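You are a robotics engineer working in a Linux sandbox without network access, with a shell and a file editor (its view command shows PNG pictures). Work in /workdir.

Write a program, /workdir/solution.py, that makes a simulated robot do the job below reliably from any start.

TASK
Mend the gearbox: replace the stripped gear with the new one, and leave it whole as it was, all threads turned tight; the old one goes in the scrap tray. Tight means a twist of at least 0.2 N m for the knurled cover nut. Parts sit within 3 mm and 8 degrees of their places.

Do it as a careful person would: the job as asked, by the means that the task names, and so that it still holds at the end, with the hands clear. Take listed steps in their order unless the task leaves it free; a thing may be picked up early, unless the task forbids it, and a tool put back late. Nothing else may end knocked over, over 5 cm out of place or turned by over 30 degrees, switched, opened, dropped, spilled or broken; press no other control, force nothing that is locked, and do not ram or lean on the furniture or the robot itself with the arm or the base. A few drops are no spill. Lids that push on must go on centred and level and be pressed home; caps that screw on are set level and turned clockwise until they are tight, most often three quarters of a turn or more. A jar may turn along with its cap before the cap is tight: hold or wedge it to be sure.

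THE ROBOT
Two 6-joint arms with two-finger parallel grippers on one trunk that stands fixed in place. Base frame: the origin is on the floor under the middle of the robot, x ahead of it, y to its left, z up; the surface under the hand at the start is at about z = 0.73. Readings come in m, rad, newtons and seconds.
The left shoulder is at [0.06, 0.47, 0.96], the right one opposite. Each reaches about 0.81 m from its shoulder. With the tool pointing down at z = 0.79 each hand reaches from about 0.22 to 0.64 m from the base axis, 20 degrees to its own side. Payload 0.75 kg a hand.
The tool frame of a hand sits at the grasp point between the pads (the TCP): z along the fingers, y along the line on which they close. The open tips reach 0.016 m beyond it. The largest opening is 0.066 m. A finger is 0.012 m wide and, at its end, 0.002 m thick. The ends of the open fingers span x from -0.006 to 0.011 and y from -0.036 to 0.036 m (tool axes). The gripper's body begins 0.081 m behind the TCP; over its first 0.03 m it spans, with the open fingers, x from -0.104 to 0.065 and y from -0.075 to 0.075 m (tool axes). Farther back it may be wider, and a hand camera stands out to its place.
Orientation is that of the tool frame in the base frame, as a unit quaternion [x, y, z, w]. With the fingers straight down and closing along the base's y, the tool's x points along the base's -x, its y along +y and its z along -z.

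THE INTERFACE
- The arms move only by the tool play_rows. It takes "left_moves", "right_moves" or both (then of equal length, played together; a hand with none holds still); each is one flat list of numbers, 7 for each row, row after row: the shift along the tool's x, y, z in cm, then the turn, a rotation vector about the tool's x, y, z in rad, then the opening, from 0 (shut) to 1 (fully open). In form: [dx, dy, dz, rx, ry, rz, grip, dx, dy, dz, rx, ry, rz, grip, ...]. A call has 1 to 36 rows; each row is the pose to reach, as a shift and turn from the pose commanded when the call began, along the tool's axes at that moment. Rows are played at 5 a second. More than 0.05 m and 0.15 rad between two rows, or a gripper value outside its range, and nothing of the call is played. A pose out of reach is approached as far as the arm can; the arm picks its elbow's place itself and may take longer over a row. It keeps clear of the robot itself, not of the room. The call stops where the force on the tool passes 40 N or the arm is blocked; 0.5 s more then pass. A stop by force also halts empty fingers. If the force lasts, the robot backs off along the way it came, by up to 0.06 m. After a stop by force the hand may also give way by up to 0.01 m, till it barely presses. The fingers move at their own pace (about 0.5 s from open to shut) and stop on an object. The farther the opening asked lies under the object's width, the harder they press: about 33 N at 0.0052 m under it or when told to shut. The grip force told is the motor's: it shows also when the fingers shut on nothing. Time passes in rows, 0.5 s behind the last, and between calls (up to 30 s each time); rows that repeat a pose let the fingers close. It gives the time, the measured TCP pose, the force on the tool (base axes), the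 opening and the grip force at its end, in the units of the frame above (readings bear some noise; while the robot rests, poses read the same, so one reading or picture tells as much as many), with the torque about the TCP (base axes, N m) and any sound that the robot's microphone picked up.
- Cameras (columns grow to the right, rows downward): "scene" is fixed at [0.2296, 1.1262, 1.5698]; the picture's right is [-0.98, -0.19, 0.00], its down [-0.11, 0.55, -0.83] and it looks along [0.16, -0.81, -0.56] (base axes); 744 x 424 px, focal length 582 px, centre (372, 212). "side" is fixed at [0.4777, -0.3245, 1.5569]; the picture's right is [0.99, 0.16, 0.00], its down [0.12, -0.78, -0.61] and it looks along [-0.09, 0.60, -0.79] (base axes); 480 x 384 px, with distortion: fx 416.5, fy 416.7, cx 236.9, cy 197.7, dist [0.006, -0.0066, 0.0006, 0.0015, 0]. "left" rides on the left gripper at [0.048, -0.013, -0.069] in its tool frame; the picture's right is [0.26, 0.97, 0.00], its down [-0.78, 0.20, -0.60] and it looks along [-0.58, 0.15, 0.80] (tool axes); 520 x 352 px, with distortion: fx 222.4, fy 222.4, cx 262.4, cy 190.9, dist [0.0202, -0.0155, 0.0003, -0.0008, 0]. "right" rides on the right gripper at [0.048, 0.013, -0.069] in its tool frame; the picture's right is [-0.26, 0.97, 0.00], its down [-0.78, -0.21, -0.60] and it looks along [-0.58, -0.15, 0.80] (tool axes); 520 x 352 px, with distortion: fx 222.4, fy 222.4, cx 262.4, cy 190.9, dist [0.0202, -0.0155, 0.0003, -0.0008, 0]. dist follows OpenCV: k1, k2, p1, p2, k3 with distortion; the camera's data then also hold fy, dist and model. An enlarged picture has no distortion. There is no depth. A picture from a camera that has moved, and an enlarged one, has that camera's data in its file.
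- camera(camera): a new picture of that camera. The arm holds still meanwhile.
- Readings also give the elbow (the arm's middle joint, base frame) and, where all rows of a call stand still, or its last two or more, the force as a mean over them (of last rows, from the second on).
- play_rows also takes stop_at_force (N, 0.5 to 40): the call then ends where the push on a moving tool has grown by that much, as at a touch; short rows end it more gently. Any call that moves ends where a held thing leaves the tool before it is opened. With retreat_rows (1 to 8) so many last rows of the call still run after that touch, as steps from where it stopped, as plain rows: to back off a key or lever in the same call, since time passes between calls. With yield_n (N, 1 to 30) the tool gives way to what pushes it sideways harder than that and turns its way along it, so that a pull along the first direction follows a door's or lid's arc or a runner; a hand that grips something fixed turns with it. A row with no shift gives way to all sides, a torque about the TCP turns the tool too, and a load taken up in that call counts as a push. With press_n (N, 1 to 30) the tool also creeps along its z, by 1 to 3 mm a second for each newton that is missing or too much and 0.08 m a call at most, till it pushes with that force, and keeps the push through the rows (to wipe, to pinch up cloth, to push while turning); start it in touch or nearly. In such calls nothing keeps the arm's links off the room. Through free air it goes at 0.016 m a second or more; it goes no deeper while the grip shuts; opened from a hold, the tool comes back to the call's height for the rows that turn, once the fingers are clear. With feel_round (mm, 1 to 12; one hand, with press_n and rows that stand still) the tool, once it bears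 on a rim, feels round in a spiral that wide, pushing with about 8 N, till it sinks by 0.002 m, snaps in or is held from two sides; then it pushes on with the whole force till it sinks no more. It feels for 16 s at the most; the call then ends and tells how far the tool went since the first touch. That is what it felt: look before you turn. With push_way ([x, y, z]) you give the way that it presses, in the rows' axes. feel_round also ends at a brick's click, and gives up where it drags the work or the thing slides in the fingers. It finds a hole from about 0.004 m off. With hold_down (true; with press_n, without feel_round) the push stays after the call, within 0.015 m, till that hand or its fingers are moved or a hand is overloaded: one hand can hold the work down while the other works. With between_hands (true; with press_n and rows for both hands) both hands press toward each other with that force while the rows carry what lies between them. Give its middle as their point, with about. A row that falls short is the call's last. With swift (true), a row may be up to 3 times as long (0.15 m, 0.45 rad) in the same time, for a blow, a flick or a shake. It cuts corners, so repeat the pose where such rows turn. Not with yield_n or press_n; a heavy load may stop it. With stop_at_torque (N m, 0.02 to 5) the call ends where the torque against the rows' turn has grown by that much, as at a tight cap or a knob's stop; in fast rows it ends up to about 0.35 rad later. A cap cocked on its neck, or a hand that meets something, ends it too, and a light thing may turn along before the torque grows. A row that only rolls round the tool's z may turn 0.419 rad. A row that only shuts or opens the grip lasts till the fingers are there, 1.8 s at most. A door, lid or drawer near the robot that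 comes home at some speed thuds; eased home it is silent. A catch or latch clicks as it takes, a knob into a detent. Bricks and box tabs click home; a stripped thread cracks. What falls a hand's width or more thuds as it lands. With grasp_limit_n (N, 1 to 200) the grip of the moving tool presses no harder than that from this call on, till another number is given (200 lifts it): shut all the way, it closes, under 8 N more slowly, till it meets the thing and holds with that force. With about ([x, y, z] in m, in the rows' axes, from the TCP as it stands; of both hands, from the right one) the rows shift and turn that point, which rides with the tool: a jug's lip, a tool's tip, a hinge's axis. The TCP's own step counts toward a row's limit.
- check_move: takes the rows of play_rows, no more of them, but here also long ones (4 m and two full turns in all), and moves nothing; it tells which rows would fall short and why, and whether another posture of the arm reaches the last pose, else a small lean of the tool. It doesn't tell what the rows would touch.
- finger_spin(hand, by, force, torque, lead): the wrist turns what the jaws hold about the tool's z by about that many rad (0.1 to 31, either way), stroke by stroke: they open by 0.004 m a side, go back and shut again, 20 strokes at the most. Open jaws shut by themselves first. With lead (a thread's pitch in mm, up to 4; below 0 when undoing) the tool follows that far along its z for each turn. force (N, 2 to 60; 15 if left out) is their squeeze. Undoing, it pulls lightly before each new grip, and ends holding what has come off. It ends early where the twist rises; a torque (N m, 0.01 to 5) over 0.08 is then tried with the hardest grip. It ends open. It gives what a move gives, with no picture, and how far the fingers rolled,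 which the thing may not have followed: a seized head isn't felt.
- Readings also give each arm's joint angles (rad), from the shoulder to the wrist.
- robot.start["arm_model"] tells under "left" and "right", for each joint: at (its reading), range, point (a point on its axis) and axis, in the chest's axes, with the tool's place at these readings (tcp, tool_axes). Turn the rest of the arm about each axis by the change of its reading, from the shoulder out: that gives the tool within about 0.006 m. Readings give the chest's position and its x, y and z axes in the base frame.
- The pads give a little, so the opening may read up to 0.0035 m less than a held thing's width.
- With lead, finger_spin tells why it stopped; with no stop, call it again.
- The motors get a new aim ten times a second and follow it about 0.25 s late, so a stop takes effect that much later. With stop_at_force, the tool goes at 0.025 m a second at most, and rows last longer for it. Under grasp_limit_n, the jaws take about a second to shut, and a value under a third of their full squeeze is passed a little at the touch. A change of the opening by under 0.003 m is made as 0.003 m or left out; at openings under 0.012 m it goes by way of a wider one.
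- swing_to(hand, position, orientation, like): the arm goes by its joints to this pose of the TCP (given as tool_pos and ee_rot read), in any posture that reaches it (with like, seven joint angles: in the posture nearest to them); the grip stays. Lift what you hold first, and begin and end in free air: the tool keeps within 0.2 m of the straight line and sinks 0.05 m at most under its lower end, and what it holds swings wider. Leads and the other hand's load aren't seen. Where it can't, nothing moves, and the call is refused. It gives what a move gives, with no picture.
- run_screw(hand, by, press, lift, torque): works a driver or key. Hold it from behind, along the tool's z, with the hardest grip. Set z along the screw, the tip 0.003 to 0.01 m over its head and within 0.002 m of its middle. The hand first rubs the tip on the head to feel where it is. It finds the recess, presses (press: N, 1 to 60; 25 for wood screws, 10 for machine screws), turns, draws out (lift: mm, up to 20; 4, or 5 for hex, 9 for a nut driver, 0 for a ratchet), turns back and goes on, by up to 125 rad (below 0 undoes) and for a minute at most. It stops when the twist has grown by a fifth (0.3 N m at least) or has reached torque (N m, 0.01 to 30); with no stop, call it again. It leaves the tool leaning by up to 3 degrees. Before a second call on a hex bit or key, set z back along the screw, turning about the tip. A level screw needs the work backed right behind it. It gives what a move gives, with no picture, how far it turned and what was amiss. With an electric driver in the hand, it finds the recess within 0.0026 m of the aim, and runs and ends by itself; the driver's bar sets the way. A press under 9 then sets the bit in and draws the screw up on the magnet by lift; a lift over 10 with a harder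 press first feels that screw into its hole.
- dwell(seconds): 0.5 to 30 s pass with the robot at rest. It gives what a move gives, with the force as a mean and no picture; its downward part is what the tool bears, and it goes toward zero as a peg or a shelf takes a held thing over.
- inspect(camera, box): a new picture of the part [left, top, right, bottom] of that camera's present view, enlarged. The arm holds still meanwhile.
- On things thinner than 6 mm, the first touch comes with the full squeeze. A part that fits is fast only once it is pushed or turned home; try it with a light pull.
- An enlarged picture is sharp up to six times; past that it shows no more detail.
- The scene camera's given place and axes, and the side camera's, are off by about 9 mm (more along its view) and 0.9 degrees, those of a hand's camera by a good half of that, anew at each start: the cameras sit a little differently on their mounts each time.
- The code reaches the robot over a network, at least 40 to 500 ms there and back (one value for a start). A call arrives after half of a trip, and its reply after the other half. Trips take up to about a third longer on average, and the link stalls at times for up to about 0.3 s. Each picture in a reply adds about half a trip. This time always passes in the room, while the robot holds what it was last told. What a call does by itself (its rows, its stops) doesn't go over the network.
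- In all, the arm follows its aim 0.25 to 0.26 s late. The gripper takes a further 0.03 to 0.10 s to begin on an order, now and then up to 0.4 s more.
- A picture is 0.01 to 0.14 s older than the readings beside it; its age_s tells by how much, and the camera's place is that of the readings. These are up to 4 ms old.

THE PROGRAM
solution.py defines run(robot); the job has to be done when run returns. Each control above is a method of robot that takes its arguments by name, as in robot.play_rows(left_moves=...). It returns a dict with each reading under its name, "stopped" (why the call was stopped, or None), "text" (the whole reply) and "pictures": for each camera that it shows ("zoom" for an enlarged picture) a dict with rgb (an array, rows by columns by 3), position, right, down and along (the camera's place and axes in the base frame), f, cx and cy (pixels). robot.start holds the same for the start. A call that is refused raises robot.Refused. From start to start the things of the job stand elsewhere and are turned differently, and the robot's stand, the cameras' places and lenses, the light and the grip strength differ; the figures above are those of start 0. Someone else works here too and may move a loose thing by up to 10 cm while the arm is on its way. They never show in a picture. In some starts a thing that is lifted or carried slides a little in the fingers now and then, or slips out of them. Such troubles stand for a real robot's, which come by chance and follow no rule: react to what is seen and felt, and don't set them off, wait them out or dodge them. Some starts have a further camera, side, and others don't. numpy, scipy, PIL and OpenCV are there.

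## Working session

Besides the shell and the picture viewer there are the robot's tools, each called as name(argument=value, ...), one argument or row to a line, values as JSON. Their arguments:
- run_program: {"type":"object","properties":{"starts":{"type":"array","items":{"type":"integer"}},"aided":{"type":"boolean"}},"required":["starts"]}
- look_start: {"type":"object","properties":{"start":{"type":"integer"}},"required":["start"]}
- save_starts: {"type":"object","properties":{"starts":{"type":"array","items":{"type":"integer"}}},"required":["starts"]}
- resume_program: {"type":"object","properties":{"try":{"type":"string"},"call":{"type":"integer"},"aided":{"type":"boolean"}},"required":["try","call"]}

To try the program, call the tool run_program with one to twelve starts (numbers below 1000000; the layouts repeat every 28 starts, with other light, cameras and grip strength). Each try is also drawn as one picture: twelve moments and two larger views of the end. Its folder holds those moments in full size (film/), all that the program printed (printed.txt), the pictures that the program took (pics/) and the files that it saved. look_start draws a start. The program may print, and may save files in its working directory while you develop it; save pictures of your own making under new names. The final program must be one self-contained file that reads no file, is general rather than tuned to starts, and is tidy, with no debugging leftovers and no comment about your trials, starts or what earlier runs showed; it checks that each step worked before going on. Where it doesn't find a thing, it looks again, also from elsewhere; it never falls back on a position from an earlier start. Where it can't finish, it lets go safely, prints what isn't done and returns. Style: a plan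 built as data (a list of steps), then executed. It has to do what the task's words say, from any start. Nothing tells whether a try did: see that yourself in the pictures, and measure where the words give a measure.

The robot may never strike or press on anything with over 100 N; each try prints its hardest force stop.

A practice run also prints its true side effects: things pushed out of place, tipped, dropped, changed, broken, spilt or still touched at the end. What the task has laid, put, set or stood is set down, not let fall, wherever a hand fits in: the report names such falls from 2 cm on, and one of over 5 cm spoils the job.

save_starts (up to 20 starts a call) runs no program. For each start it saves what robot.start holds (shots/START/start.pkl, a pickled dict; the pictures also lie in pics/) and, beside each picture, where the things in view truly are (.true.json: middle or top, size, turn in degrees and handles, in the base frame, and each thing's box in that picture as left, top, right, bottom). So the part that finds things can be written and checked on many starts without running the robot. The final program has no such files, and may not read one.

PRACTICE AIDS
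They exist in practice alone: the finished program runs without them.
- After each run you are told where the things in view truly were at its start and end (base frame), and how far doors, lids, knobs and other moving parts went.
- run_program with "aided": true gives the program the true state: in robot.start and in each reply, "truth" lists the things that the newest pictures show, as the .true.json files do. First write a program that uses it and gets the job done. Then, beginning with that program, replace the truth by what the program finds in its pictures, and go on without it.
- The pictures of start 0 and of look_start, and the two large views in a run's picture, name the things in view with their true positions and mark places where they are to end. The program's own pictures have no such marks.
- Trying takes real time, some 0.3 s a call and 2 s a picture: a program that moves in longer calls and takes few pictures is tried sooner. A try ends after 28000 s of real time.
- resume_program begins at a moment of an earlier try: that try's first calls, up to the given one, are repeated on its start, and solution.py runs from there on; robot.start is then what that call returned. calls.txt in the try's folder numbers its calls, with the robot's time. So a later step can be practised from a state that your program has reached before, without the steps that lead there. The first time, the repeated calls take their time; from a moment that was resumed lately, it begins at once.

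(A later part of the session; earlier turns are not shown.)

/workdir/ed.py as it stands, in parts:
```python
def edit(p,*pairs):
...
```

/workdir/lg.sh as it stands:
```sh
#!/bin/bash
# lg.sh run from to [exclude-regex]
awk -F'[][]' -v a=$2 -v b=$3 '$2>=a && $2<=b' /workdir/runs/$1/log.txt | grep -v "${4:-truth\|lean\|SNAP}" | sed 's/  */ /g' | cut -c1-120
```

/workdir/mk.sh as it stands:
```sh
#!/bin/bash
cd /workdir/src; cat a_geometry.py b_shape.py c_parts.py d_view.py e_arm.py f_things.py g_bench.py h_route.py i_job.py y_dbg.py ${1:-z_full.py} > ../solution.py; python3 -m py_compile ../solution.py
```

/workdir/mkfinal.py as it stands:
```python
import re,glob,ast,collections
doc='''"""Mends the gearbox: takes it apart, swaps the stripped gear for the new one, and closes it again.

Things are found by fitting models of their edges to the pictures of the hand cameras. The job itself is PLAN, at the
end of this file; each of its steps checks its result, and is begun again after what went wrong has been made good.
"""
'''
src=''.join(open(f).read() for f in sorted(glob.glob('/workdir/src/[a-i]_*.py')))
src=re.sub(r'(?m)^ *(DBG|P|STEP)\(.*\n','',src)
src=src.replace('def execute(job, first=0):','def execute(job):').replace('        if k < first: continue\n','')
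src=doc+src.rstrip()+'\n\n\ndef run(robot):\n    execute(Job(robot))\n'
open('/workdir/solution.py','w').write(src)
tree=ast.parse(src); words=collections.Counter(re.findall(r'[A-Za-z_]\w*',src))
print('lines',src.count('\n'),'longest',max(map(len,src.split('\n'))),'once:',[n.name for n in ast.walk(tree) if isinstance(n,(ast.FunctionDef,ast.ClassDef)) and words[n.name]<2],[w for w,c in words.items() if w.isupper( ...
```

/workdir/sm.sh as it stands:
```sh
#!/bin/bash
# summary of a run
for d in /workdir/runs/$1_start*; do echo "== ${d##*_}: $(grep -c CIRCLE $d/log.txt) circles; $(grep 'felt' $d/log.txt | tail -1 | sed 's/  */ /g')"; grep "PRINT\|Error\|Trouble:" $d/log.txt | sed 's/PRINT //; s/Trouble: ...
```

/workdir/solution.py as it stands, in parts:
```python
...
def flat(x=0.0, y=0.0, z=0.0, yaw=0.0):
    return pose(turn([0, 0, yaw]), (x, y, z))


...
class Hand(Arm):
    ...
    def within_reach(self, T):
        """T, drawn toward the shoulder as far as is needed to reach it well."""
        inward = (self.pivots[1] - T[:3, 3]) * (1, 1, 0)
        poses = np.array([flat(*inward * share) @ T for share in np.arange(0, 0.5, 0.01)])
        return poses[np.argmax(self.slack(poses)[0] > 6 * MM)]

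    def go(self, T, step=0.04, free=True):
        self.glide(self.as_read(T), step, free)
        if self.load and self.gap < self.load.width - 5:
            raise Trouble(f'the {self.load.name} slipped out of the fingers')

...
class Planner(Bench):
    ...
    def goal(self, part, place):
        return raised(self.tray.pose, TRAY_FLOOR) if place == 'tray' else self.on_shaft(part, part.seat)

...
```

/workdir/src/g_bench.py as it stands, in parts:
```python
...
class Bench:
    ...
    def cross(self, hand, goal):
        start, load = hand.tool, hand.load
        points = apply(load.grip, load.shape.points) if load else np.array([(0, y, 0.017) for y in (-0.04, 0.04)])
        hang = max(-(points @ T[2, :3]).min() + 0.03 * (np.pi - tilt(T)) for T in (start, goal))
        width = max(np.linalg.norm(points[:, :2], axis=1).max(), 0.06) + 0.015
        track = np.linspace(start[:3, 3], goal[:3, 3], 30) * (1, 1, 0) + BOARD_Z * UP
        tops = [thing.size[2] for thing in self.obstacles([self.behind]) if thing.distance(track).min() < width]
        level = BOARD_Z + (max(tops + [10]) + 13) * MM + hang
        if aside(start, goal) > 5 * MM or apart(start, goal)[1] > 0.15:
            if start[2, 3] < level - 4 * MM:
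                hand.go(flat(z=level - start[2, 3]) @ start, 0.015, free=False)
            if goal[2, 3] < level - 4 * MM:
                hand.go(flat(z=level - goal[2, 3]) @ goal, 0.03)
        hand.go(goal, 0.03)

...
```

run_program(
  starts=[181,187,193,194,195,196,197,198,199,200,201,202],
  aided=true,
)

```text
start 181: the program ran to its end; ended at 1032 s after 557 calls; force stops 0; side effects: none; picture: runs/040_start181/film.png
truly, at the start (base frame, m): gearbox housing middle [0.477, 0.078, 0.783], turned -135.0 degrees; gear cover middle [0.477, 0.078, 0.81], turned -135.0 degrees; motor pinion middle [0.502, 0.104, 0.792], turned -135.0 degrees; new gear middle [0.49, -0.046, 0.755], turned 99.0 degrees; output gear middle [0.452, 0.053, 0.792], turned -135.0 degrees; knurled cover nut middle [0.477, 0.078, 0.821], turned -135.0 degrees; stripped gear middle [0.477, 0.078, 0.792], turned -135.0 degrees; scrap top [0.46, -0.164, 0.746], turned -89.0 degrees; scrap tray middle [0.46, -0.164, 0.753], turned -89.0 degrees; grey project board middle [0.446, 0.086, 0.736], turned -89.0 degrees
truly, at the end (base frame, m): gearbox housing middle [0.477, 0.078, 0.783], turned -135.0 degrees; gear cover middle [0.477, 0.078, 0.81], turned -135.0 degrees; motor pinion middle [0.503, 0.103, 0.792], turned -146.0 degrees; new gear middle [0.477, 0.078, 0.792], turned 157.0 degrees; output gear middle [0.452, 0.052, 0.792], turned -115.0 degrees; knurled cover nut middle [0.477, 0.078, 0.821], turned -167.0 degrees; stripped gear middle [0.46, -0.167, 0.759], turned -173.0 degrees; scrap top [0.46, -0.164, 0.746], turned -89.0 degrees; servo horn pack middle [0.47, 0.57, 0.738], turned -12.0 degrees; brown mailer right inner wall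 middle [0.397, 0.666, 0.731], turned to 0.0 degrees (shut 90.0, open 0.0); scrap tray middle [0.46, -0.164, 0.753], turned -89.0 degrees; brown mailer right wall top middle [0.397, 0.7, 0.731], turned to 0.0 degrees (shut 90.0, open 0.0)
truly, parts that move: brown mailer right inner wall turns from 90 (shut) to 0 (open) degrees: 0 at the start, 0 to 0 on the way, 0 at the end; brown mailer right wall top turns from 90 (shut) to 0 (open) degrees: 0 at the start, 0 to 0 on the way, 0 at the end; brown mailer right outer wall turns from 90 (shut) to 0 (open) degrees: -0 at the start, -0 to -0 on the way, -0 at the end
[557] The gearbox is mended.

start 187: the program ran to its end; ended at 1171 s after 517 calls; force stops 0; side effects: none; picture: runs/040_start187/film.png
truly, at the start (base frame, m): gearbox housing middle [0.377, 0.237, 0.783], turned -111.0 degrees; gear cover middle [0.377, 0.237, 0.81], turned -111.0 degrees; motor pinion middle [0.39, 0.271, 0.792], turned -111.0 degrees; new gear middle [0.39, 0.032, 0.755], turned 110.0 degrees; output gear middle [0.364, 0.204, 0.792], turned -111.0 degrees; knurled cover nut middle [0.377, 0.237, 0.821], turned -111.0 degrees; stripped gear middle [0.377, 0.237, 0.792], turned -111.0 degrees; scrap top [0.362, -0.1, 0.746], turned -88.0 degrees; scrap tray middle [0.362, -0.1, 0.753], turned -88.0 degrees; grey project board middle [0.342, 0.149, 0.736], turned -88.0 degrees; servo horn pack middle [0.37, 0.62, 0.738], turned -12.0 degrees; gearbox leaflet middle [0.669, 0.175, 0.863], turned -89.0 degrees; boxed gyro board middle [0.45, 0.685, 0.738], turned -96.0 degrees; brown mailer right inner wall middle [0.297, 0.716, 0.731], turned to 0.0 degrees (shut 90.0, open 0.0)
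truly, at the end (base frame, m): gearbox housing middle [0.377, 0.237, 0.783], turned -112.0 degrees; gear cover middle [0.377, 0.237, 0.81], turned -112.0 degrees; motor pinion middle [0.39, 0.27, 0.792], turned -132.0 degrees; new gear middle [0.377, 0.237, 0.792], turned -175.0 degrees; output gear middle [0.363, 0.203, 0.792], turned -127.0 degrees; knurled cover nut middle [0.377, 0.237, 0.821], turned -102.0 degrees; stripped gear middle [0.362, -0.103, 0.759], turned 14.0 degrees; scrap top [0.362, -0.101, 0.746], turned -88.0 degrees; servo horn pack middle [0.37, 0.62, 0.738], turned -12.0 degrees; red plug middle [0.484, -0.56, 0.735], turned 90.0 degrees; grey project board middle [0.342, 0.149, 0.736], turned -88.0 degrees; yellow plug middle [0.476, -0.616, 0.735], turned 90.0 degrees; brown mailer right inner wall middle [0.297, 0.716, 0.731], turned to 0.0 degrees (shut 90.0, open 0.0); scrap tray middle [0.362, -0.101, 0.753], turned -88.0 degrees; boxed gyro board middle [0.45, 0.685, 0.738], turned -96.0 degrees
truly, parts that move: brown mailer right inner wall turns from 90 (shut) to 0 (open) degrees: 0 at the start, 0 to 0 on the way, 0 at the end; brown mailer right wall top turns from 90 (shut) to 0 (open) degrees: 0 at the start, 0 to 0 on the way, 0 at the end; brown mailer right outer wall turns from 90 (shut) to 0 (open) degrees: -0 at the start, -0 to -0 on the way, -0 at the end; brown mailer right back ear turns from 90 (shut) to 0 (open) degrees: 0 at the start, 0 to 0 on the way, 0 at the end
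[207] Trouble: the left hand stopped: stopped in row 8 (left hand): the held thing left the tool; the commanded pose
[517] The gearbox is mended.

start 193: the program ran to its end; ended at 1075 s after 520 calls; force stops 0; side effects: none; picture: runs/040_start193/film.png
truly, at the start (base frame, m): gearbox housing middle [0.337, 0.173, 0.783], turned -137.0 degrees; gear cover middle [0.337, 0.173, 0.81], turned -137.0 degrees; motor pinion middle [0.363, 0.198, 0.792], turned -137.0 degrees; new gear middle [0.306, -0.05, 0.755], turned -147.0 degrees; output gear middle [0.311, 0.149, 0.792], turned -137.0 degrees; knurled cover nut middle [0.337, 0.173, 0.821], turned -137.0 degrees; stripped gear middle [0.337, 0.173, 0.792], turned -137.0 degrees; scrap top [0.329, -0.177, 0.746], turned -94.0 degrees; grey project board middle [0.338, 0.073, 0.736], turned -94.0 degrees; scrap tray middle [0.329, -0.177, 0.753], turned -94.0 degrees; gearbox leaflet middle [0.661, 0.018, 0.863], turned -85.0 degrees; servo horn pack middle [0.37, 0.57, 0.738], turned -12.0 degrees; boxed gyro board middle [0.45, 0.635, 0.738], turned -96.0 degrees; brown mailer right inner wall middle [0.297, 0.666, 0.731], turned to 0.0 degrees (shut 90.0, open 0.0)
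truly, at the end (base frame, m): gearbox housing middle [0.337, 0.173, 0.783], turned -137.0 degrees; gear cover middle [0.338, 0.173, 0.81], turned -137.0 degrees; motor pinion middle [0.364, 0.197, 0.792], turned -130.0 degrees; new gear middle [0.337, 0.173, 0.792], turned -114.0 degrees; output gear middle [0.311, 0.148, 0.792], turned -176.0 degrees; knurled cover nut middle [0.337, 0.173, 0.821], turned -171.0 degrees; stripped gear middle [0.331, -0.173, 0.759], turned -179.0 degrees; scrap top [0.33, -0.177, 0.746], turned -94.0 degrees; servo horn pack middle [0.37, 0.57, 0.738], turned -12.0 degrees; scrap tray middle [0.33, -0.177, 0.753], turned -94.0 degrees; brown mailer right inner wall middle [0.297, 0.666, 0.731], turned to 0.0 degrees (shut 90.0, open 0.0); boxed gyro board middle [0.45, 0.635, 0.738], turned -96.0 degrees; red plug middle [0.484, -0.61, 0.735], turned 90.0 degrees; brown mailer right wall top middle [0.297, 0.7, 0.731], turned to 0.0 degrees (shut 90.0, open 0.0); yellow plug middle [0.476, -0.666, 0.735], turned 90.0 degrees; brown mailer right outer wall middle [0.297, 0.735, 0.731], turned to -0.0 degrees (shut 90.0, open 0.0)
truly, parts that move: brown mailer right inner wall turns from 90 (shut) to 0 (open) degrees: 0 at the start, 0 to 0 on the way, 0 at the end; brown mailer right wall top turns from 90 (shut) to 0 (open) degrees: 0 at the start, 0 to 0 on the way, 0 at the end; brown mailer right outer wall turns from 90 (shut) to 0 (open) degrees: -0 at the start, -0 to -0 on the way, -0 at the end; brown mailer right back ear turns from 90 (shut) to 0 (open) degrees: 0 at the start, 0 to 0 on the way, 0 at the end
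[520] The gearbox is mended.

start 194: the program ran to its end; ended at 1199 s after 603 calls; force stops 0; side effects: none; picture: runs/040_start194/film.png
truly, at the start (base frame, m): gearbox housing middle [0.391, 0.01, 0.783], turned -104.0 degrees; gear cover middle [0.391, 0.01, 0.81], turned -104.0 degrees; motor pinion middle [0.4, 0.045, 0.792], turned -104.0 degrees; new gear middle [0.49, -0.116, 0.755], turned 103.0 degrees; output gear middle [0.383, -0.025, 0.792], turned -104.0 degrees; knurled cover nut middle [0.391, 0.01, 0.821], turned -104.0 degrees; stripped gear middle [0.391, 0.01, 0.792], turned -104.0 degrees; scrap top [0.531, -0.003, 0.746], turned 48.0 degrees; grey project board middle [0.48, 0.006, 0.736], turned -87.0 degrees; scrap tray middle [0.531, -0.003, 0.753], turned 48.0 degrees; gearbox leaflet middle [0.786, -0.011, 0.863], turned -85.0 degrees
truly, at the end (base frame, m): gearbox housing middle [0.384, 0.011, 0.783], turned -111.0 degrees; gear cover middle [0.384, 0.01, 0.81], turned -111.0 degrees; motor pinion middle [0.396, 0.044, 0.792], turned -128.0 degrees; new gear middle [0.384, 0.011, 0.792], turned 4.0 degrees; output gear middle [0.371, -0.023, 0.792], turned -93.0 degrees; knurled cover nut middle [0.384, 0.011, 0.821], turned -88.0 degrees; stripped gear middle [0.532, -0.002, 0.759], turned -3.0 degrees; scrap top [0.531, -0.003, 0.746], turned 48.0 degrees; servo horn pack middle [0.52, 0.52, 0.738], turned -12.0 degrees; brown mailer right inner wall middle [0.447, 0.616, 0.731], turned to 0.0 degrees (shut 90.0, open 0.0); brown mailer right front ear middle [0.36, 0.695, 0.731], turned to -0.0 degrees (shut 90.0, open 0.0); brown mailer right wall top middle [0.447, 0.65, 0.731],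 turned to 0.0 degrees (shut 90.0, open 0.0); brown mailer right outer wall middle [0.447, 0.685, 0.731], turned to -0.0 degrees (shut 90.0, open 0.0)
truly, parts that move: brown mailer right inner wall turns from 90 (shut) to 0 (open) degrees: 0 at the start, 0 to 0 on the way, 0 at the end; brown mailer right wall top turns from 90 (shut) to 0 (open) degrees: 0 at the start, 0 to 0 on the way, 0 at the end; brown mailer right front ear turns from 90 (shut) to 0 (open) degrees: -0 at the start, -0 to -0 on the way, -0 at the end; brown mailer right outer wall turns from 90 (shut) to 0 (open) degrees: -0 at the start, -0 to -0 on the way, -0 at the end; brown mailer right back ear turns from 90 (shut) to 0 (open) degrees: 0 at the start, 0 to 0 on the way, 0 at the end
[269] Trouble: the right hand stopped: stopped in row 8 (right hand): the held thing left the tool; the commanded po
[361] Trouble: the right hand stopped: stopped in row 6 (right hand): the held thing left the tool; the commanded po
[603] The gearbox is mended.

start 195: the program ran to its end; ended at 1182 s after 562 calls; force stops 0; side effects: none; picture: runs/040_start195/film.png
truly, at the start (base frame, m): gearbox housing middle [0.42, 0.089, 0.783], turned -130.0 degrees; gear cover middle [0.42, 0.089, 0.81], turned -130.0 degrees; motor pinion middle [0.443, 0.117, 0.792], turned -130.0 degrees; new gear middle [0.431, -0.086, 0.755], turned 51.0 degrees; output gear middle [0.397, 0.062, 0.792], turned -130.0 degrees; knurled cover nut middle [0.42, 0.089, 0.821], turned -130.0 degrees; stripped gear middle [0.42, 0.089, 0.792], turned -130.0 degrees; scrap top [0.454, -0.2, 0.746], turned -166.0 degrees; scrap tray middle [0.454, -0.2, 0.753], turned -166.0 degrees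; grey project board middle [0.442, 0.002, 0.736], turned -89.0 degrees; servo horn pack middle [0.47, 0.47, 0.738], turned -12.0 degrees; boxed gyro board middle [0.55, 0.535, 0.738], turned -96.0 degrees; brown mailer right inner wall middle [0.397, 0.566, 0.731], turned to 0.0 degrees (shut 90.0, open 0.0)
truly, at the end (base frame, m): gearbox housing middle [0.421, 0.088, 0.783], turned -130.0 degrees; gear cover middle [0.421, 0.089, 0.81], turned -130.0 degrees; motor pinion middle [0.444, 0.116, 0.792], turned -128.0 degrees; new gear middle [0.421, 0.088, 0.792], turned -10.0 degrees; output gear middle [0.398, 0.06, 0.792], turned 66.0 degrees; knurled cover nut middle [0.421, 0.088, 0.821], turned -162.0 degrees; stripped gear middle [0.453, -0.197, 0.759], turned -158.0 degrees; scrap top [0.455, -0.201, 0.746], turned -166.0 degrees; servo horn pack middle [0.47, 0.47, 0.738], turned -12.0 degrees; brown mailer right inner wall middle [0.397, 0.566, 0.731], turned to 0.0 degrees (shut 90.0, open 0.0); brown mailer right wall top middle [0.397, 0.6, 0.731], turned to 0.0 degrees (shut 90.0, open 0.0); brown mailer right front ear middle [0.31, 0.645, 0.731], turned to -0.0 degrees (shut 90.0, open 0.0); brown mailer right outer wall middle [0.397, 0.635, 0.731], turned to -0.0 degrees (shut 90.0, open 0.0); scrap tray middle [0.455, -0.201, 0.753], turned -166.0 degrees; boxed gyro board middle [0.55, 0.535, 0.738], turned -96.0 degrees; brown mailer right back ear middle [0.483, 0.645, 0.731], turned to 0.0 degrees (shut 90.0, open 0.0)
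truly, parts that move: brown mailer right inner wall turns from 90 (shut) to 0 (open) degrees: 0 at the start, 0 to 0 on the way, 0 at the end; brown mailer right wall top turns from 90 (shut) to 0 (open) degrees: 0 at the start, 0 to 0 on the way, 0 at the end; brown mailer right front ear turns from 90 (shut) to 0 (open) degrees: -0 at the start, -0 to -0 on the way, -0 at the end; brown mailer right outer wall turns from 90 (shut) to 0 (open) degrees: -0 at the start, -0 to -0 on the way, -0 at the end; brown mailer right back ear turns from 90 (shut) to 0 (open) degrees: 0 at the start, 0 to 0 on the way, 0 at the end; brown mailer right lid wing turns from 90 (shut) to 0 (open) degrees: 0 at the start, 0 to 0 on the way, 0 at the end
[562] The gearbox is mended.

start 196: the program ran to its end; ended at 1206 s after 544 calls; force stops 0; side effects: none; picture: runs/040_start196/film.png
truly, at the start (base frame, m): gearbox housing middle [0.387, 0.246, 0.783], turned -117.0 degrees; gear cover middle [0.387, 0.246, 0.81], turned -117.0 degrees; motor pinion middle [0.403, 0.278, 0.792], turned -117.0 degrees; new gear middle [0.4, 0.11, 0.755], turned -79.0 degrees; output gear middle [0.371, 0.214, 0.792], turned -117.0 degrees; knurled cover nut middle [0.387, 0.246, 0.821], turned -117.0 degrees; stripped gear middle [0.387, 0.246, 0.792], turned -117.0 degrees; scrap top [0.433, -0.005, 0.746], turned 132.0 degrees; scrap tray middle [0.433, -0.005, 0.753], turned 132.0 degrees; grey project board middle [0.439, 0.17, 0.736], turned -93.0 degrees
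truly, at the end (base frame, m): gearbox housing middle [0.388, 0.245, 0.783], turned -117.0 degrees; gear cover middle [0.388, 0.245, 0.81], turned -117.0 degrees; motor pinion middle [0.404, 0.277, 0.792], turned -117.0 degrees; new gear middle [0.388, 0.245, 0.792], turned -178.0 degrees; output gear middle [0.371, 0.213, 0.792], turned -102.0 degrees; knurled cover nut middle [0.388, 0.245, 0.821], turned -137.0 degrees; stripped gear middle [0.434, -0.006, 0.759], turned -133.0 degrees; scrap top [0.434, -0.006, 0.746], turned 132.0 degrees; servo horn pack middle [0.47, 0.62, 0.738], turned -12.0 degrees; grey project board middle [0.44, 0.169, 0.736], turned -93.0 degrees; brown mailer right inner wall middle [0.397, 0.716, 0.731], turned to 0.0 degrees (shut 90.0, open 0.0)
truly, parts that move: brown mailer right inner wall turns from 90 (shut) to 0 (open) degrees: 0 at the start, 0 to 0 on the way, 0 at the end; brown mailer right wall top turns from 90 (shut) to 0 (open) degrees: 0 at the start, 0 to 0 on the way, 0 at the end; brown mailer right outer wall turns from 90 (shut) to 0 (open) degrees: -0 at the start, -0 to -0 on the way, -0 at the end; brown mailer right back ear turns from 90 (shut) to 0 (open) degrees: 0 at the start, 0 to 0 on the way, 0 at the end; brown mailer right front ear turns from 90 (shut) to 0 (open) degrees: -0 at the start, -0 to -0 on the way, -0 at the end
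[336] Trouble: the cover is not where it was
[544] The gearbox is mended.

start 197: the program ran to its end; ended at 918 s after 462 calls; force stops 0; side effects: none; picture: runs/040_start197/film.png
truly, at the start (base frame, m): gearbox housing middle [0.324, 0.142, 0.783], turned -122.0 degrees; gear cover middle [0.324, 0.142, 0.81], turned -122.0 degrees; motor pinion middle [0.344, 0.173, 0.792], turned -122.0 degrees; new gear middle [0.434, 0.201, 0.755], turned 179.0 degrees; output gear middle [0.305, 0.112, 0.792], turned -122.0 degrees; knurled cover nut middle [0.324, 0.142, 0.821], turned -122.0 degrees; stripped gear middle [0.324, 0.142, 0.792], turned -122.0 degrees; scrap top [0.35, -0.052, 0.746], turned -86.0 degrees; scrap tray middle [0.35, -0.052, 0.753], turned -86.0 degrees; grey project board middle [0.397, 0.152, 0.736], turned -92.0 degrees; servo horn pack middle [0.42, 0.57, 0.738], turned -12.0 degrees; gearbox leaflet middle [0.71, 0.025, 0.863], turned -89.0 degrees; boxed gyro board middle [0.5, 0.635, 0.738], turned -96.0 degrees; brown mailer right inner wall middle [0.347, 0.666, 0.731], turned to 0.0 degrees (shut 90.0, open 0.0)
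truly, at the end (base frame, m): gearbox housing middle [0.325, 0.142, 0.783], turned -122.0 degrees; gear cover middle [0.325, 0.142, 0.81], turned -122.0 degrees; motor pinion middle [0.345, 0.172, 0.792], turned -122.0 degrees; new gear middle [0.325, 0.141, 0.792], turned -47.0 degrees; output gear middle [0.306, 0.111, 0.792], turned -145.0 degrees; knurled cover nut middle [0.325, 0.142, 0.821], turned -119.0 degrees; stripped gear middle [0.351, -0.051, 0.759], turned -140.0 degrees; scrap top [0.351, -0.052, 0.746], turned -86.0 degrees; servo horn pack middle [0.42, 0.57, 0.738], turned -12.0 degrees; brown mailer right inner wall middle [0.347, 0.666, 0.731], turned to 0.0 degrees (shut 90.0, open 0.0); grey project board middle [0.397, 0.152, 0.736], turned -92.0 degrees; brown mailer right wall top middle [0.347, 0.7, 0.731], turned to 0.0 degrees (shut 90.0, open 0.0); boxed gyro board middle [0.5, 0.635, 0.738], turned -96.0 degrees; red plug middle [0.534, -0.61, 0.735], turned 90.0 degrees
truly, parts that move: brown mailer right inner wall turns from 90 (shut) to 0 (open) degrees: 0 at the start, 0 to 0 on the way, 0 at the end; brown mailer right wall top turns from 90 (shut) to 0 (open) degrees: 0 at the start, 0 to 0 on the way, 0 at the end; brown mailer right outer wall turns from 90 (shut) to 0 (open) degrees: -0 at the start, -0 to -0 on the way, -0 at the end; brown mailer right back ear turns from 90 (shut) to 0 (open) degrees: 0 at the start, 0 to 0 on the way, 0 at the end; brown mailer right front ear turns from 90 (shut) to 0 (open) degrees: -0 at the start, -0 to -0 on the way, -0 at the end
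[202] Trouble: the left hand cannot reach [ 0.378 -0.07   0.883]
[462] The gearbox is mended.

start 198: the program ran to its end; ended at 1008 s after 497 calls; force stops 0; side effects: none; picture: runs/040_start198/film.png
truly, at the start (base frame, m): gearbox housing middle [0.41, 0.143, 0.783], turned -96.0 degrees; gear cover middle [0.41, 0.143, 0.81], turned -96.0 degrees; motor pinion middle [0.413, 0.179, 0.792], turned -96.0 degrees; new gear middle [0.285, 0.19, 0.755], turned 78.0 degrees; output gear middle [0.406, 0.107, 0.792], turned -96.0 degrees; knurled cover nut middle [0.41, 0.143, 0.821], turned -96.0 degrees; stripped gear middle [0.41, 0.143, 0.792], turned -96.0 degrees; scrap top [0.352, -0.115, 0.746], turned -92.0 degrees; scrap tray middle [0.352, -0.115, 0.753], turned -92.0 degrees; grey project board middle [0.351, 0.136, 0.736], turned -92.0 degrees; gearbox leaflet middle [0.648, 0.165, 0.863], turned -88.0 degrees
truly, at the end (base frame, m): gearbox housing middle [0.411, 0.142, 0.783], turned -96.0 degrees; gear cover middle [0.411, 0.141, 0.81], turned -96.0 degrees; motor pinion middle [0.414, 0.178, 0.792], turned -96.0 degrees; new gear middle [0.411, 0.142, 0.792], turned 115.0 degrees; output gear middle [0.407, 0.106, 0.792], turned -111.0 degrees; knurled cover nut middle [0.411, 0.142, 0.821], turned -85.0 degrees; stripped gear middle [0.351, -0.117, 0.759], turned -114.0 degrees; scrap top [0.352, -0.115, 0.746], turned -92.0 degrees; servo horn pack middle [0.37, 0.62, 0.738], turned -12.0 degrees; red plug middle [0.484, -0.56, 0.735], turned 90.0 degrees; yellow plug middle [0.476, -0.616, 0.735], turned 90.0 degrees; grey project board middle [0.352, 0.135, 0.736], turned -92.0 degrees; scrap tray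 middle [0.352, -0.115, 0.753], turned -92.0 degrees; brown mailer right inner wall middle [0.297, 0.716, 0.731], turned to 0.0 degrees (shut 90.0, open 0.0); blue plug middle [0.467, -0.672, 0.735], turned 90.0 degrees; boxed gyro board middle [0.45, 0.685, 0.738], turned -96.0 degrees
truly, parts that move: brown mailer right inner wall turns from 90 (shut) to 0 (open) degrees: 0 at the start, 0 to 0 on the way, 0 at the end; brown mailer right wall top turns from 90 (shut) to 0 (open) degrees: 0 at the start, 0 to 0 on the way, 0 at the end; brown mailer right back ear turns from 90 (shut) to 0 (open) degrees: 0 at the start, 0 to 0 on the way, 0 at the end
[497] The gearbox is mended.

start 199: the program ran to its end; ended at 1152 s after 524 calls; force stops 0; side effects: none; picture: runs/040_start199/film.png
truly, at the start (base frame, m): gearbox housing middle [0.436, 0.083, 0.783], turned -89.0 degrees; gear cover middle [0.436, 0.083, 0.81], turned -89.0 degrees; motor pinion middle [0.435, 0.119, 0.792], turned -89.0 degrees; new gear middle [0.518, -0.037, 0.755], turned 143.0 degrees; output gear middle [0.437, 0.048, 0.792], turned -89.0 degrees; knurled cover nut middle [0.436, 0.083, 0.821], turned -89.0 degrees; stripped gear middle [0.436, 0.083, 0.792], turned -89.0 degrees; scrap top [0.59, -0.142, 0.746], turned 148.0 degrees; grey project board middle [0.45, 0.026, 0.736], turned -41.0 degrees; scrap tray middle [0.59, -0.142, 0.753], turned 148.0 degrees; gearbox leaflet middle [0.749, 0.211, 0.863], turned -46.0 degrees
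truly, at the end (base frame, m): gearbox housing middle [0.432, 0.082, 0.783], turned -91.0 degrees; gear cover middle [0.432, 0.082, 0.81], turned -91.0 degrees; motor pinion middle [0.433, 0.118, 0.792], turned -78.0 degrees; new gear middle [0.432, 0.082, 0.792], turned 83.0 degrees; output gear middle [0.431, 0.046, 0.792], turned -74.0 degrees; knurled cover nut middle [0.432, 0.082, 0.821], turned -52.0 degrees; stripped gear middle [0.594, -0.142, 0.759], turned -114.0 degrees; scrap top [0.591, -0.142, 0.746], turned 148.0 degrees; boxed gyro board middle [0.152, 0.484, 0.738], turned -51.0 degrees
truly, parts that move: brown mailer right lid wing turns from 90 (shut) to 0 (open) degrees: 0 at the start, 0 to 0 on the way, 0 at the end
[262] Trouble: the new gear is not where it was
[524] The gearbox is mended.

start 200: the program ran to its end; ended at 1110 s after 537 calls; force stops 0; side effects: none; picture: runs/040_start200/film.png
truly, at the start (base frame, m): gearbox housing middle [0.372, 0.192, 0.783], turned -63.0 degrees; gear cover middle [0.372, 0.192, 0.81], turned -63.0 degrees; motor pinion middle [0.356, 0.224, 0.792], turned -63.0 degrees; new gear middle [0.417, 0.034, 0.755], turned 45.0 degrees; output gear middle [0.389, 0.16, 0.792], turned -63.0 degrees; knurled cover nut middle [0.372, 0.192, 0.821], turned -63.0 degrees; stripped gear middle [0.372, 0.192, 0.792], turned -63.0 degrees; scrap top [0.375, -0.112, 0.746], turned -91.0 degrees; scrap tray middle [0.375, -0.112, 0.753], turned -91.0 degrees; grey project board middle [0.367, 0.138, 0.736], turned -91.0 degrees; gearbox leaflet middle [0.689, -0.021, 0.863], turned -89.0 degrees; servo horn pack middle [0.42, 0.57, 0.738], turned -12.0 degrees; boxed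 gyro board middle [0.5, 0.635, 0.738], turned -96.0 degrees; brown mailer right inner wall middle [0.347, 0.666, 0.731], turned to 0.0 degrees (shut 90.0, open 0.0)
truly, at the end (base frame, m): gearbox housing middle [0.373, 0.193, 0.783], turned -62.0 degrees; gear cover middle [0.373, 0.193, 0.81], turned -62.0 degrees; motor pinion middle [0.356, 0.224, 0.792], turned -61.0 degrees; new gear middle [0.373, 0.193, 0.792], turned 56.0 degrees; output gear middle [0.39, 0.161, 0.792], turned -45.0 degrees; knurled cover nut middle [0.373, 0.193, 0.821], turned -21.0 degrees; stripped gear middle [0.371, -0.108, 0.759], turned -142.0 degrees; scrap top [0.375, -0.113, 0.746], turned -91.0 degrees; servo horn pack middle [0.42, 0.57, 0.738], turned -12.0 degrees; brown mailer right inner wall middle [0.347, 0.666, 0.731], turned to 0.0 degrees (shut 90.0, open 0.0); grey project board middle [0.368, 0.137, 0.736], turned -91.0 degrees; brown mailer right wall top middle [0.347, 0.7, 0.731], turned to 0.0 degrees (shut 90.0, open 0.0); boxed gyro board middle [0.5, 0.635, 0.738], turned -96.0 degrees; red plug middle [0.534, -0.61, 0.735], turned 90.0 degrees; scrap tray middle [0.375, -0.113, 0.753], turned -91.0 degrees
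truly, parts that move: brown mailer right inner wall turns from 90 (shut) to 0 (open) degrees: 0 at the start, 0 to 0 on the way, 0 at the end; brown mailer right wall top turns from 90 (shut) to 0 (open) degrees: 0 at the start, 0 to 0 on the way, 0 at the end; brown mailer right outer wall turns from 90 (shut) to 0 (open) degrees: -0 at the start, -0 to -0 on the way, -0 at the end; brown mailer right back ear turns from 90 (shut) to 0 (open) degrees: 0 at the start, 0 to 0 on the way, 0 at the end; brown mailer right lid wing turns from 90 (shut) to 0 (open) degrees: 0 at the start, 0 to 0 on the way, 0 at the end
[252] Trouble: the right hand stopped: stopped in row 8 (right hand): the held thing left the tool; the commanded po
[537] The gearbox is mended.

start 201: the program ran to its end; ended at 950 s after 498 calls; force stops 0; side effects: none; picture: runs/040_start201/film.png
truly, at the start (base frame, m): gearbox housing middle [0.308, 0.145, 0.783], turned -97.0 degrees; gear cover middle [0.308, 0.145, 0.81], turned -97.0 degrees; motor pinion middle [0.313, 0.181, 0.792], turned -97.0 degrees; new gear middle [0.282, -0.131, 0.755], turned 7.0 degrees; output gear middle [0.304, 0.11, 0.792], turned -97.0 degrees; knurled cover nut middle [0.308, 0.145, 0.821], turned -97.0 degrees; stripped gear middle [0.308, 0.145, 0.792], turned -97.0 degrees; scrap top [0.404, -0.036, 0.746], turned -65.0 degrees; scrap tray middle [0.404, -0.036, 0.753], turned -65.0 degrees; grey project board middle [0.336, 0.092, 0.736], turned -88.0 degrees; gearbox leaflet middle [0.633, 0.236, 0.863], turned -89.0 degrees; servo horn pack middle [0.37, 0.62, 0.738], turned -12.0 degrees
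truly, at the end (base frame, m): gearbox housing middle [0.308, 0.144, 0.783], turned -98.0 degrees; gear cover middle [0.308, 0.144, 0.81], turned -98.0 degrees; motor pinion middle [0.313, 0.18, 0.792], turned -101.0 degrees; new gear middle [0.308, 0.144, 0.792], turned -20.0 degrees; output gear middle [0.304, 0.108, 0.792], turned -108.0 degrees; knurled cover nut middle [0.308, 0.144, 0.821], turned -42.0 degrees; stripped gear middle [0.405, -0.036, 0.759], turned -143.0 degrees; scrap top [0.404, -0.037, 0.746], turned -65.0 degrees; servo horn pack middle [0.37, 0.62, 0.738], turned -12.0 degrees; red plug middle [0.484, -0.56, 0.735], turned 90.0 degrees; yellow plug middle [0.476, -0.616, 0.735], turned 90.0 degrees; brown mailer right inner wall middle [0.297, 0.716, 0.731], turned to 0.0 degrees (shut 90.0, open 0.0); boxed gyro board middle [0.45, 0.685, 0.738], turned -96.0 degrees
truly, parts that move: brown mailer right inner wall turns from 90 (shut) to 0 (open) degrees: 0 at the start, 0 to 0 on the way, 0 at the end; brown mailer right wall top turns from 90 (shut) to 0 (open) degrees: 0 at the start, 0 to 0 on the way, 0 at the end
[498] The gearbox is mended.

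start 202: the program ran to its end; ended at 1233 s after 559 calls; force stops 0; side effects: none; picture: runs/040_start202/film.png
truly, at the start (base frame, m): gearbox housing middle [0.425, 0.091, 0.783], turned -70.0 degrees; gear cover middle [0.425, 0.091, 0.81], turned -70.0 degrees; motor pinion middle [0.413, 0.125, 0.792], turned -70.0 degrees; new gear middle [0.332, -0.033, 0.755], turned -90.0 degrees; output gear middle [0.438, 0.058, 0.792], turned -70.0 degrees; knurled cover nut middle [0.425, 0.091, 0.821], turned -70.0 degrees; stripped gear middle [0.425, 0.091, 0.792], turned -70.0 degrees; scrap top [0.388, -0.137, 0.746], turned -90.0 degrees; scrap tray middle [0.388, -0.137, 0.753], turned -90.0 degrees; grey project board middle [0.376, 0.113, 0.736], turned -90.0 degrees; gearbox leaflet middle [0.727, 0.06, 0.863], turned -98.0 degrees
truly, at the end (base frame, m): gearbox housing middle [0.426, 0.092, 0.783], turned -70.0 degrees; gear cover middle [0.426, 0.091, 0.81], turned -70.0 degrees; motor pinion middle [0.414, 0.125, 0.792], turned -70.0 degrees; new gear middle [0.426, 0.092, 0.792], turned -147.0 degrees; output gear middle [0.439, 0.058, 0.792], turned -59.0 degrees; knurled cover nut middle [0.426, 0.092, 0.821], turned 148.0 degrees; stripped gear middle [0.389, -0.137, 0.759], turned -52.0 degrees; scrap top [0.388, -0.137, 0.746], turned -90.0 degrees; servo horn pack middle [0.42, 0.62, 0.738], turned -12.0 degrees; red plug middle [0.534, -0.56, 0.735], turned 90.0 degrees; scrap tray middle [0.388, -0.137, 0.753], turned -90.0 degrees; brown mailer right inner wall middle [0.347, 0.716, 0.731], turned to 0.0 degrees (shut 90.0, open 0.0); yellow plug middle [0.526, -0.616, 0.735], turned 90.0 degrees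; grey project board middle [0.376, 0.112, 0.736], turned -90.0 degrees
truly, parts that move: brown mailer right inner wall turns from 90 (shut) to 0 (open) degrees: 0 at the start, 0 to 0 on the way, 0 at the end; brown mailer right wall top turns from 90 (shut) to 0 (open) degrees: 0 at the start, 0 to 0 on the way, 0 at the end
[268] Trouble: the new gear is not where it was
[559] The gearbox is mended.
```

```bash
cd /workdir && ./lg.sh 040_start197 195 214; for r in 034 040; do echo $r; for d in runs/${r}_*; do awk '/STOP tray/{f=1} f&&/fit scrap/{printf "%s ",$5; f=0}' $d/log.txt; done; echo; done; ./sm.sh 040 60 0 | cut -c1-150; ./lg.sh 040_start194 355 400 'truth\|lean\|SNAP\|carry\|settled'
```

```text
[195] settled [0.2 0.5 0.3]
[196] closed 13.4 at [ 6.9 0.7 36.1] tiltxy [-10.1 0. ]
[197] carry z 49.9 err [-0. 0.3 -0.1] tilt 0.1 gap 13.4
[198] carry z 62.7 err [0.8 0.1 0.6] tilt 0.2 gap 13.4
[199] carry z 75.6 err [ 0.7 0.3 -0.1] tilt 0.1 gap 13.4
[200] carry z 88.4 err [-0.8 1.9 -0.2] tilt 0.2 gap 13.4
[201] fit stripped gear q=0.71 [324.7 141.9 830.5] yaw -133.6 tilt 2.0
[201] grip [ 7.5 0.3 35.7] tiltxy [-11.8 -0.4]
[201] STOP tray [347.2 -62. 746. ] yaw -178.2 tilt 0.0
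[202] PRINT Trouble: the left hand cannot reach [ 0.378 -0.07 0.883]
[203] STOP tray [347.2 -62. 746. ] yaw -148.2 tilt 0.0
[206] fit scrap tray q=0.99 [351.3 -52. 743.9] yaw 93.2 tilt 0.2
[208] fit stripped gear q=0.72 [350.6 -52.4 783.7] yaw -148.1 tilt 0.0
[208] grip [ 7.6 0.3 35.6] tiltxy [-11.8 -0.3]
[209] carry z 14.0 err [ 0.9 -1.4 -0.9] tilt 0.2 gap 13.4
[210] carry z 7.0 err [-1. -0. 0.3] tilt 0.2 gap 13.4
[211] carry z 3.0 err [-0.1 0.3 1.3] tilt 0.1 gap 13.4
[212] carry z 0.0 err [ 0.4 -1.5 4.6] tilt 0.2 gap 13.4
034
q=1.00 q=0.99 q=0.97 q=0.98 q=0.99 q=0.99 q=0.99 q=0.99 q=0.96 q=0.96 q=0.99 q=0.99 
040
q=1.00 q=1.00 q=0.98 q=0.99 q=0.99 q=0.98 q=0.99 q=0.99 q=1.00 q=0.98 q=0.98 q=0.99 
== start181: 0 circles; [548] felt 0.01 [0.2 0.19 0.29 0.29 0.31 0.32]
== start187: 0 circles; [508] felt 0.03 [0.27 0.22 0.14 0.1 0.22 0.26 0.34 0.36]
== start193: 1 circles; [511] felt 0.02 [0.16 0.18 0.01 0.11 0.33 0.4 0.4 ]
== start194: 4 circles; [594] felt 0.01 [0.14 0.27 0.22 0.27 0.33 0.29 0.32]
== start195: 0 circles; [553] felt 0.04 [0.17 0.14 0.2 0.27 0.29 0.34]
== start196: 5 circles; [535] felt -0.01 [0.21 0.22 0.31 0.29 0.25 0.19 0.12 0.11 0.25 0.26 0.35 0.4 ]
== start197: 1 circles; [453] felt 0.1 [0. 0.06 0.11 0.2 0.29 0.26 0.33 0.24 0.26 0.3 0.35]
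== start198: 1 circles; [488] felt 0.03 [0.25 0.22 0.32 0.28 0.41]
== start199: 2 circles; [515] felt 0.01 [0.19 0.2 0.21 0.23 0.24 0.29 0.32 0.33]
== start200: 1 circles; [528] felt 0.02 [0.24 0.24 0.17 0.04 0.2 0.17 0.33 0.36 0.31]
== start201: 0 circles; [489] felt -0.01 [0.2 0.31 0.21 0.22 0.11 0.12 0.21 0.21 0.28 0.3 0.32]
== start202: 2 circles; [550] felt 0.07 [ 0.14 0.21 0.18 0.09 0.1 -0. -0. 0.24 0.25 0.26 0.32 0.35]
[355] fit output gear q=0.91 [ 416.4 -217.5 741.7] yaw -57.5 tilt 0.0
[359] closed 13.3 at [ 2.7 -0.2 36.3] tiltxy [-0.1 -0.1]
[361] !! {'stopped': 'stopped in row 6 (right hand): the held thing left the tool; the commanded pose is now the measure
[361] PRINT Trouble: the right hand stopped: stopped in row 6 (right hand): the held thing left the tool; the commanded 
[367] fit wide q=0.00 [0. 0. 0.] yaw 0.0 tilt 0.0
[368] fit output gear q=0.94 [ 414.3 -225.7 741.5] yaw 9.1 tilt 0.0
[368] GRASP output gear right [ 416.6 -225.2 777.4] yaw -170.9 tilt 0.0
[370] fit output gear q=0.91 [ 415.5 -218.7 742.5] yaw 8.9 tilt 0.1
[374] fit output gear q=0.91 [ 414.6 -218.2 742. ] yaw 8.9 tilt 0.1
[378] closed 13.3 at [ 2.2 0. 35.1] tiltxy [0.1 0.1]
[381] fit output gear q=0.89 [ 413. -218.9 759.2] yaw 8.8 tilt 0.6
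[381] grip [ 2.5 0. 35.1] tiltxy [-0.2 -0.2]
[381] STOP seat [379. -21.5 779. ] yaw -18.1 tilt 0.0
[384] fit housing q=0.81 [392.5 14. 743.5] yaw -108.2 tilt 0.4
[385] fit new gear q=0.85 [393.3 14.3 779.2] yaw -121.6 tilt 0.3
[387] fit output gear q=0.89 [381.5 -21. 830. ] yaw -22.9 tilt 0.3
[387] grip [ 2.4 -0. 35.2] tiltxy [-0.2 -0.1]
[388] fit housing q=0.75 [392.5 12.2 741.4] yaw -108.1 tilt 0.1
```

```bash
cd /workdir && python3 - <<'E'
from ed import edit
edit('g_bench.py',("hand.go(flat(z=level - goal[2, 3]) @ goal, 0.03)","hand.go(hand.within_reach(flat(z=level - goal[2, 3]) @ goal), 0.03)"))
E
./mk.sh && python3 mock.py $(seq 0 27) 2>&1 | grep -v "mended" | awk '{print $1,$2,($0~/Trouble|Gave|rror/?$0:"")}' | tr '\n' ';' | cut -c1-900; echo; cp -r src dev/src_041; python3 mkfinal.py && python3 smoke.py; cp solution.py dev/final_041.py
```

```text
0 311 ;1 307 ;2 331 ;3 317 ;4 331 ;5 330 ;6 334 ;7 332 ;8 309 ;9 333 ;10 333 ;11 332 ;12 311 ;13 355 ;14 334 ;15 331 ;16 307 ;17 330 ;18 307 ;19 312 ;20 331 ;21 333 ;22 309 ;23 331 ;24 315 ;25 332 ;26 309 ;27 356 ;

lines 1779 longest 120 once: [] ['INTER_LINEAR', 'BORDER_REPLICATE', 'TM_CCORR']
smoke ok
```

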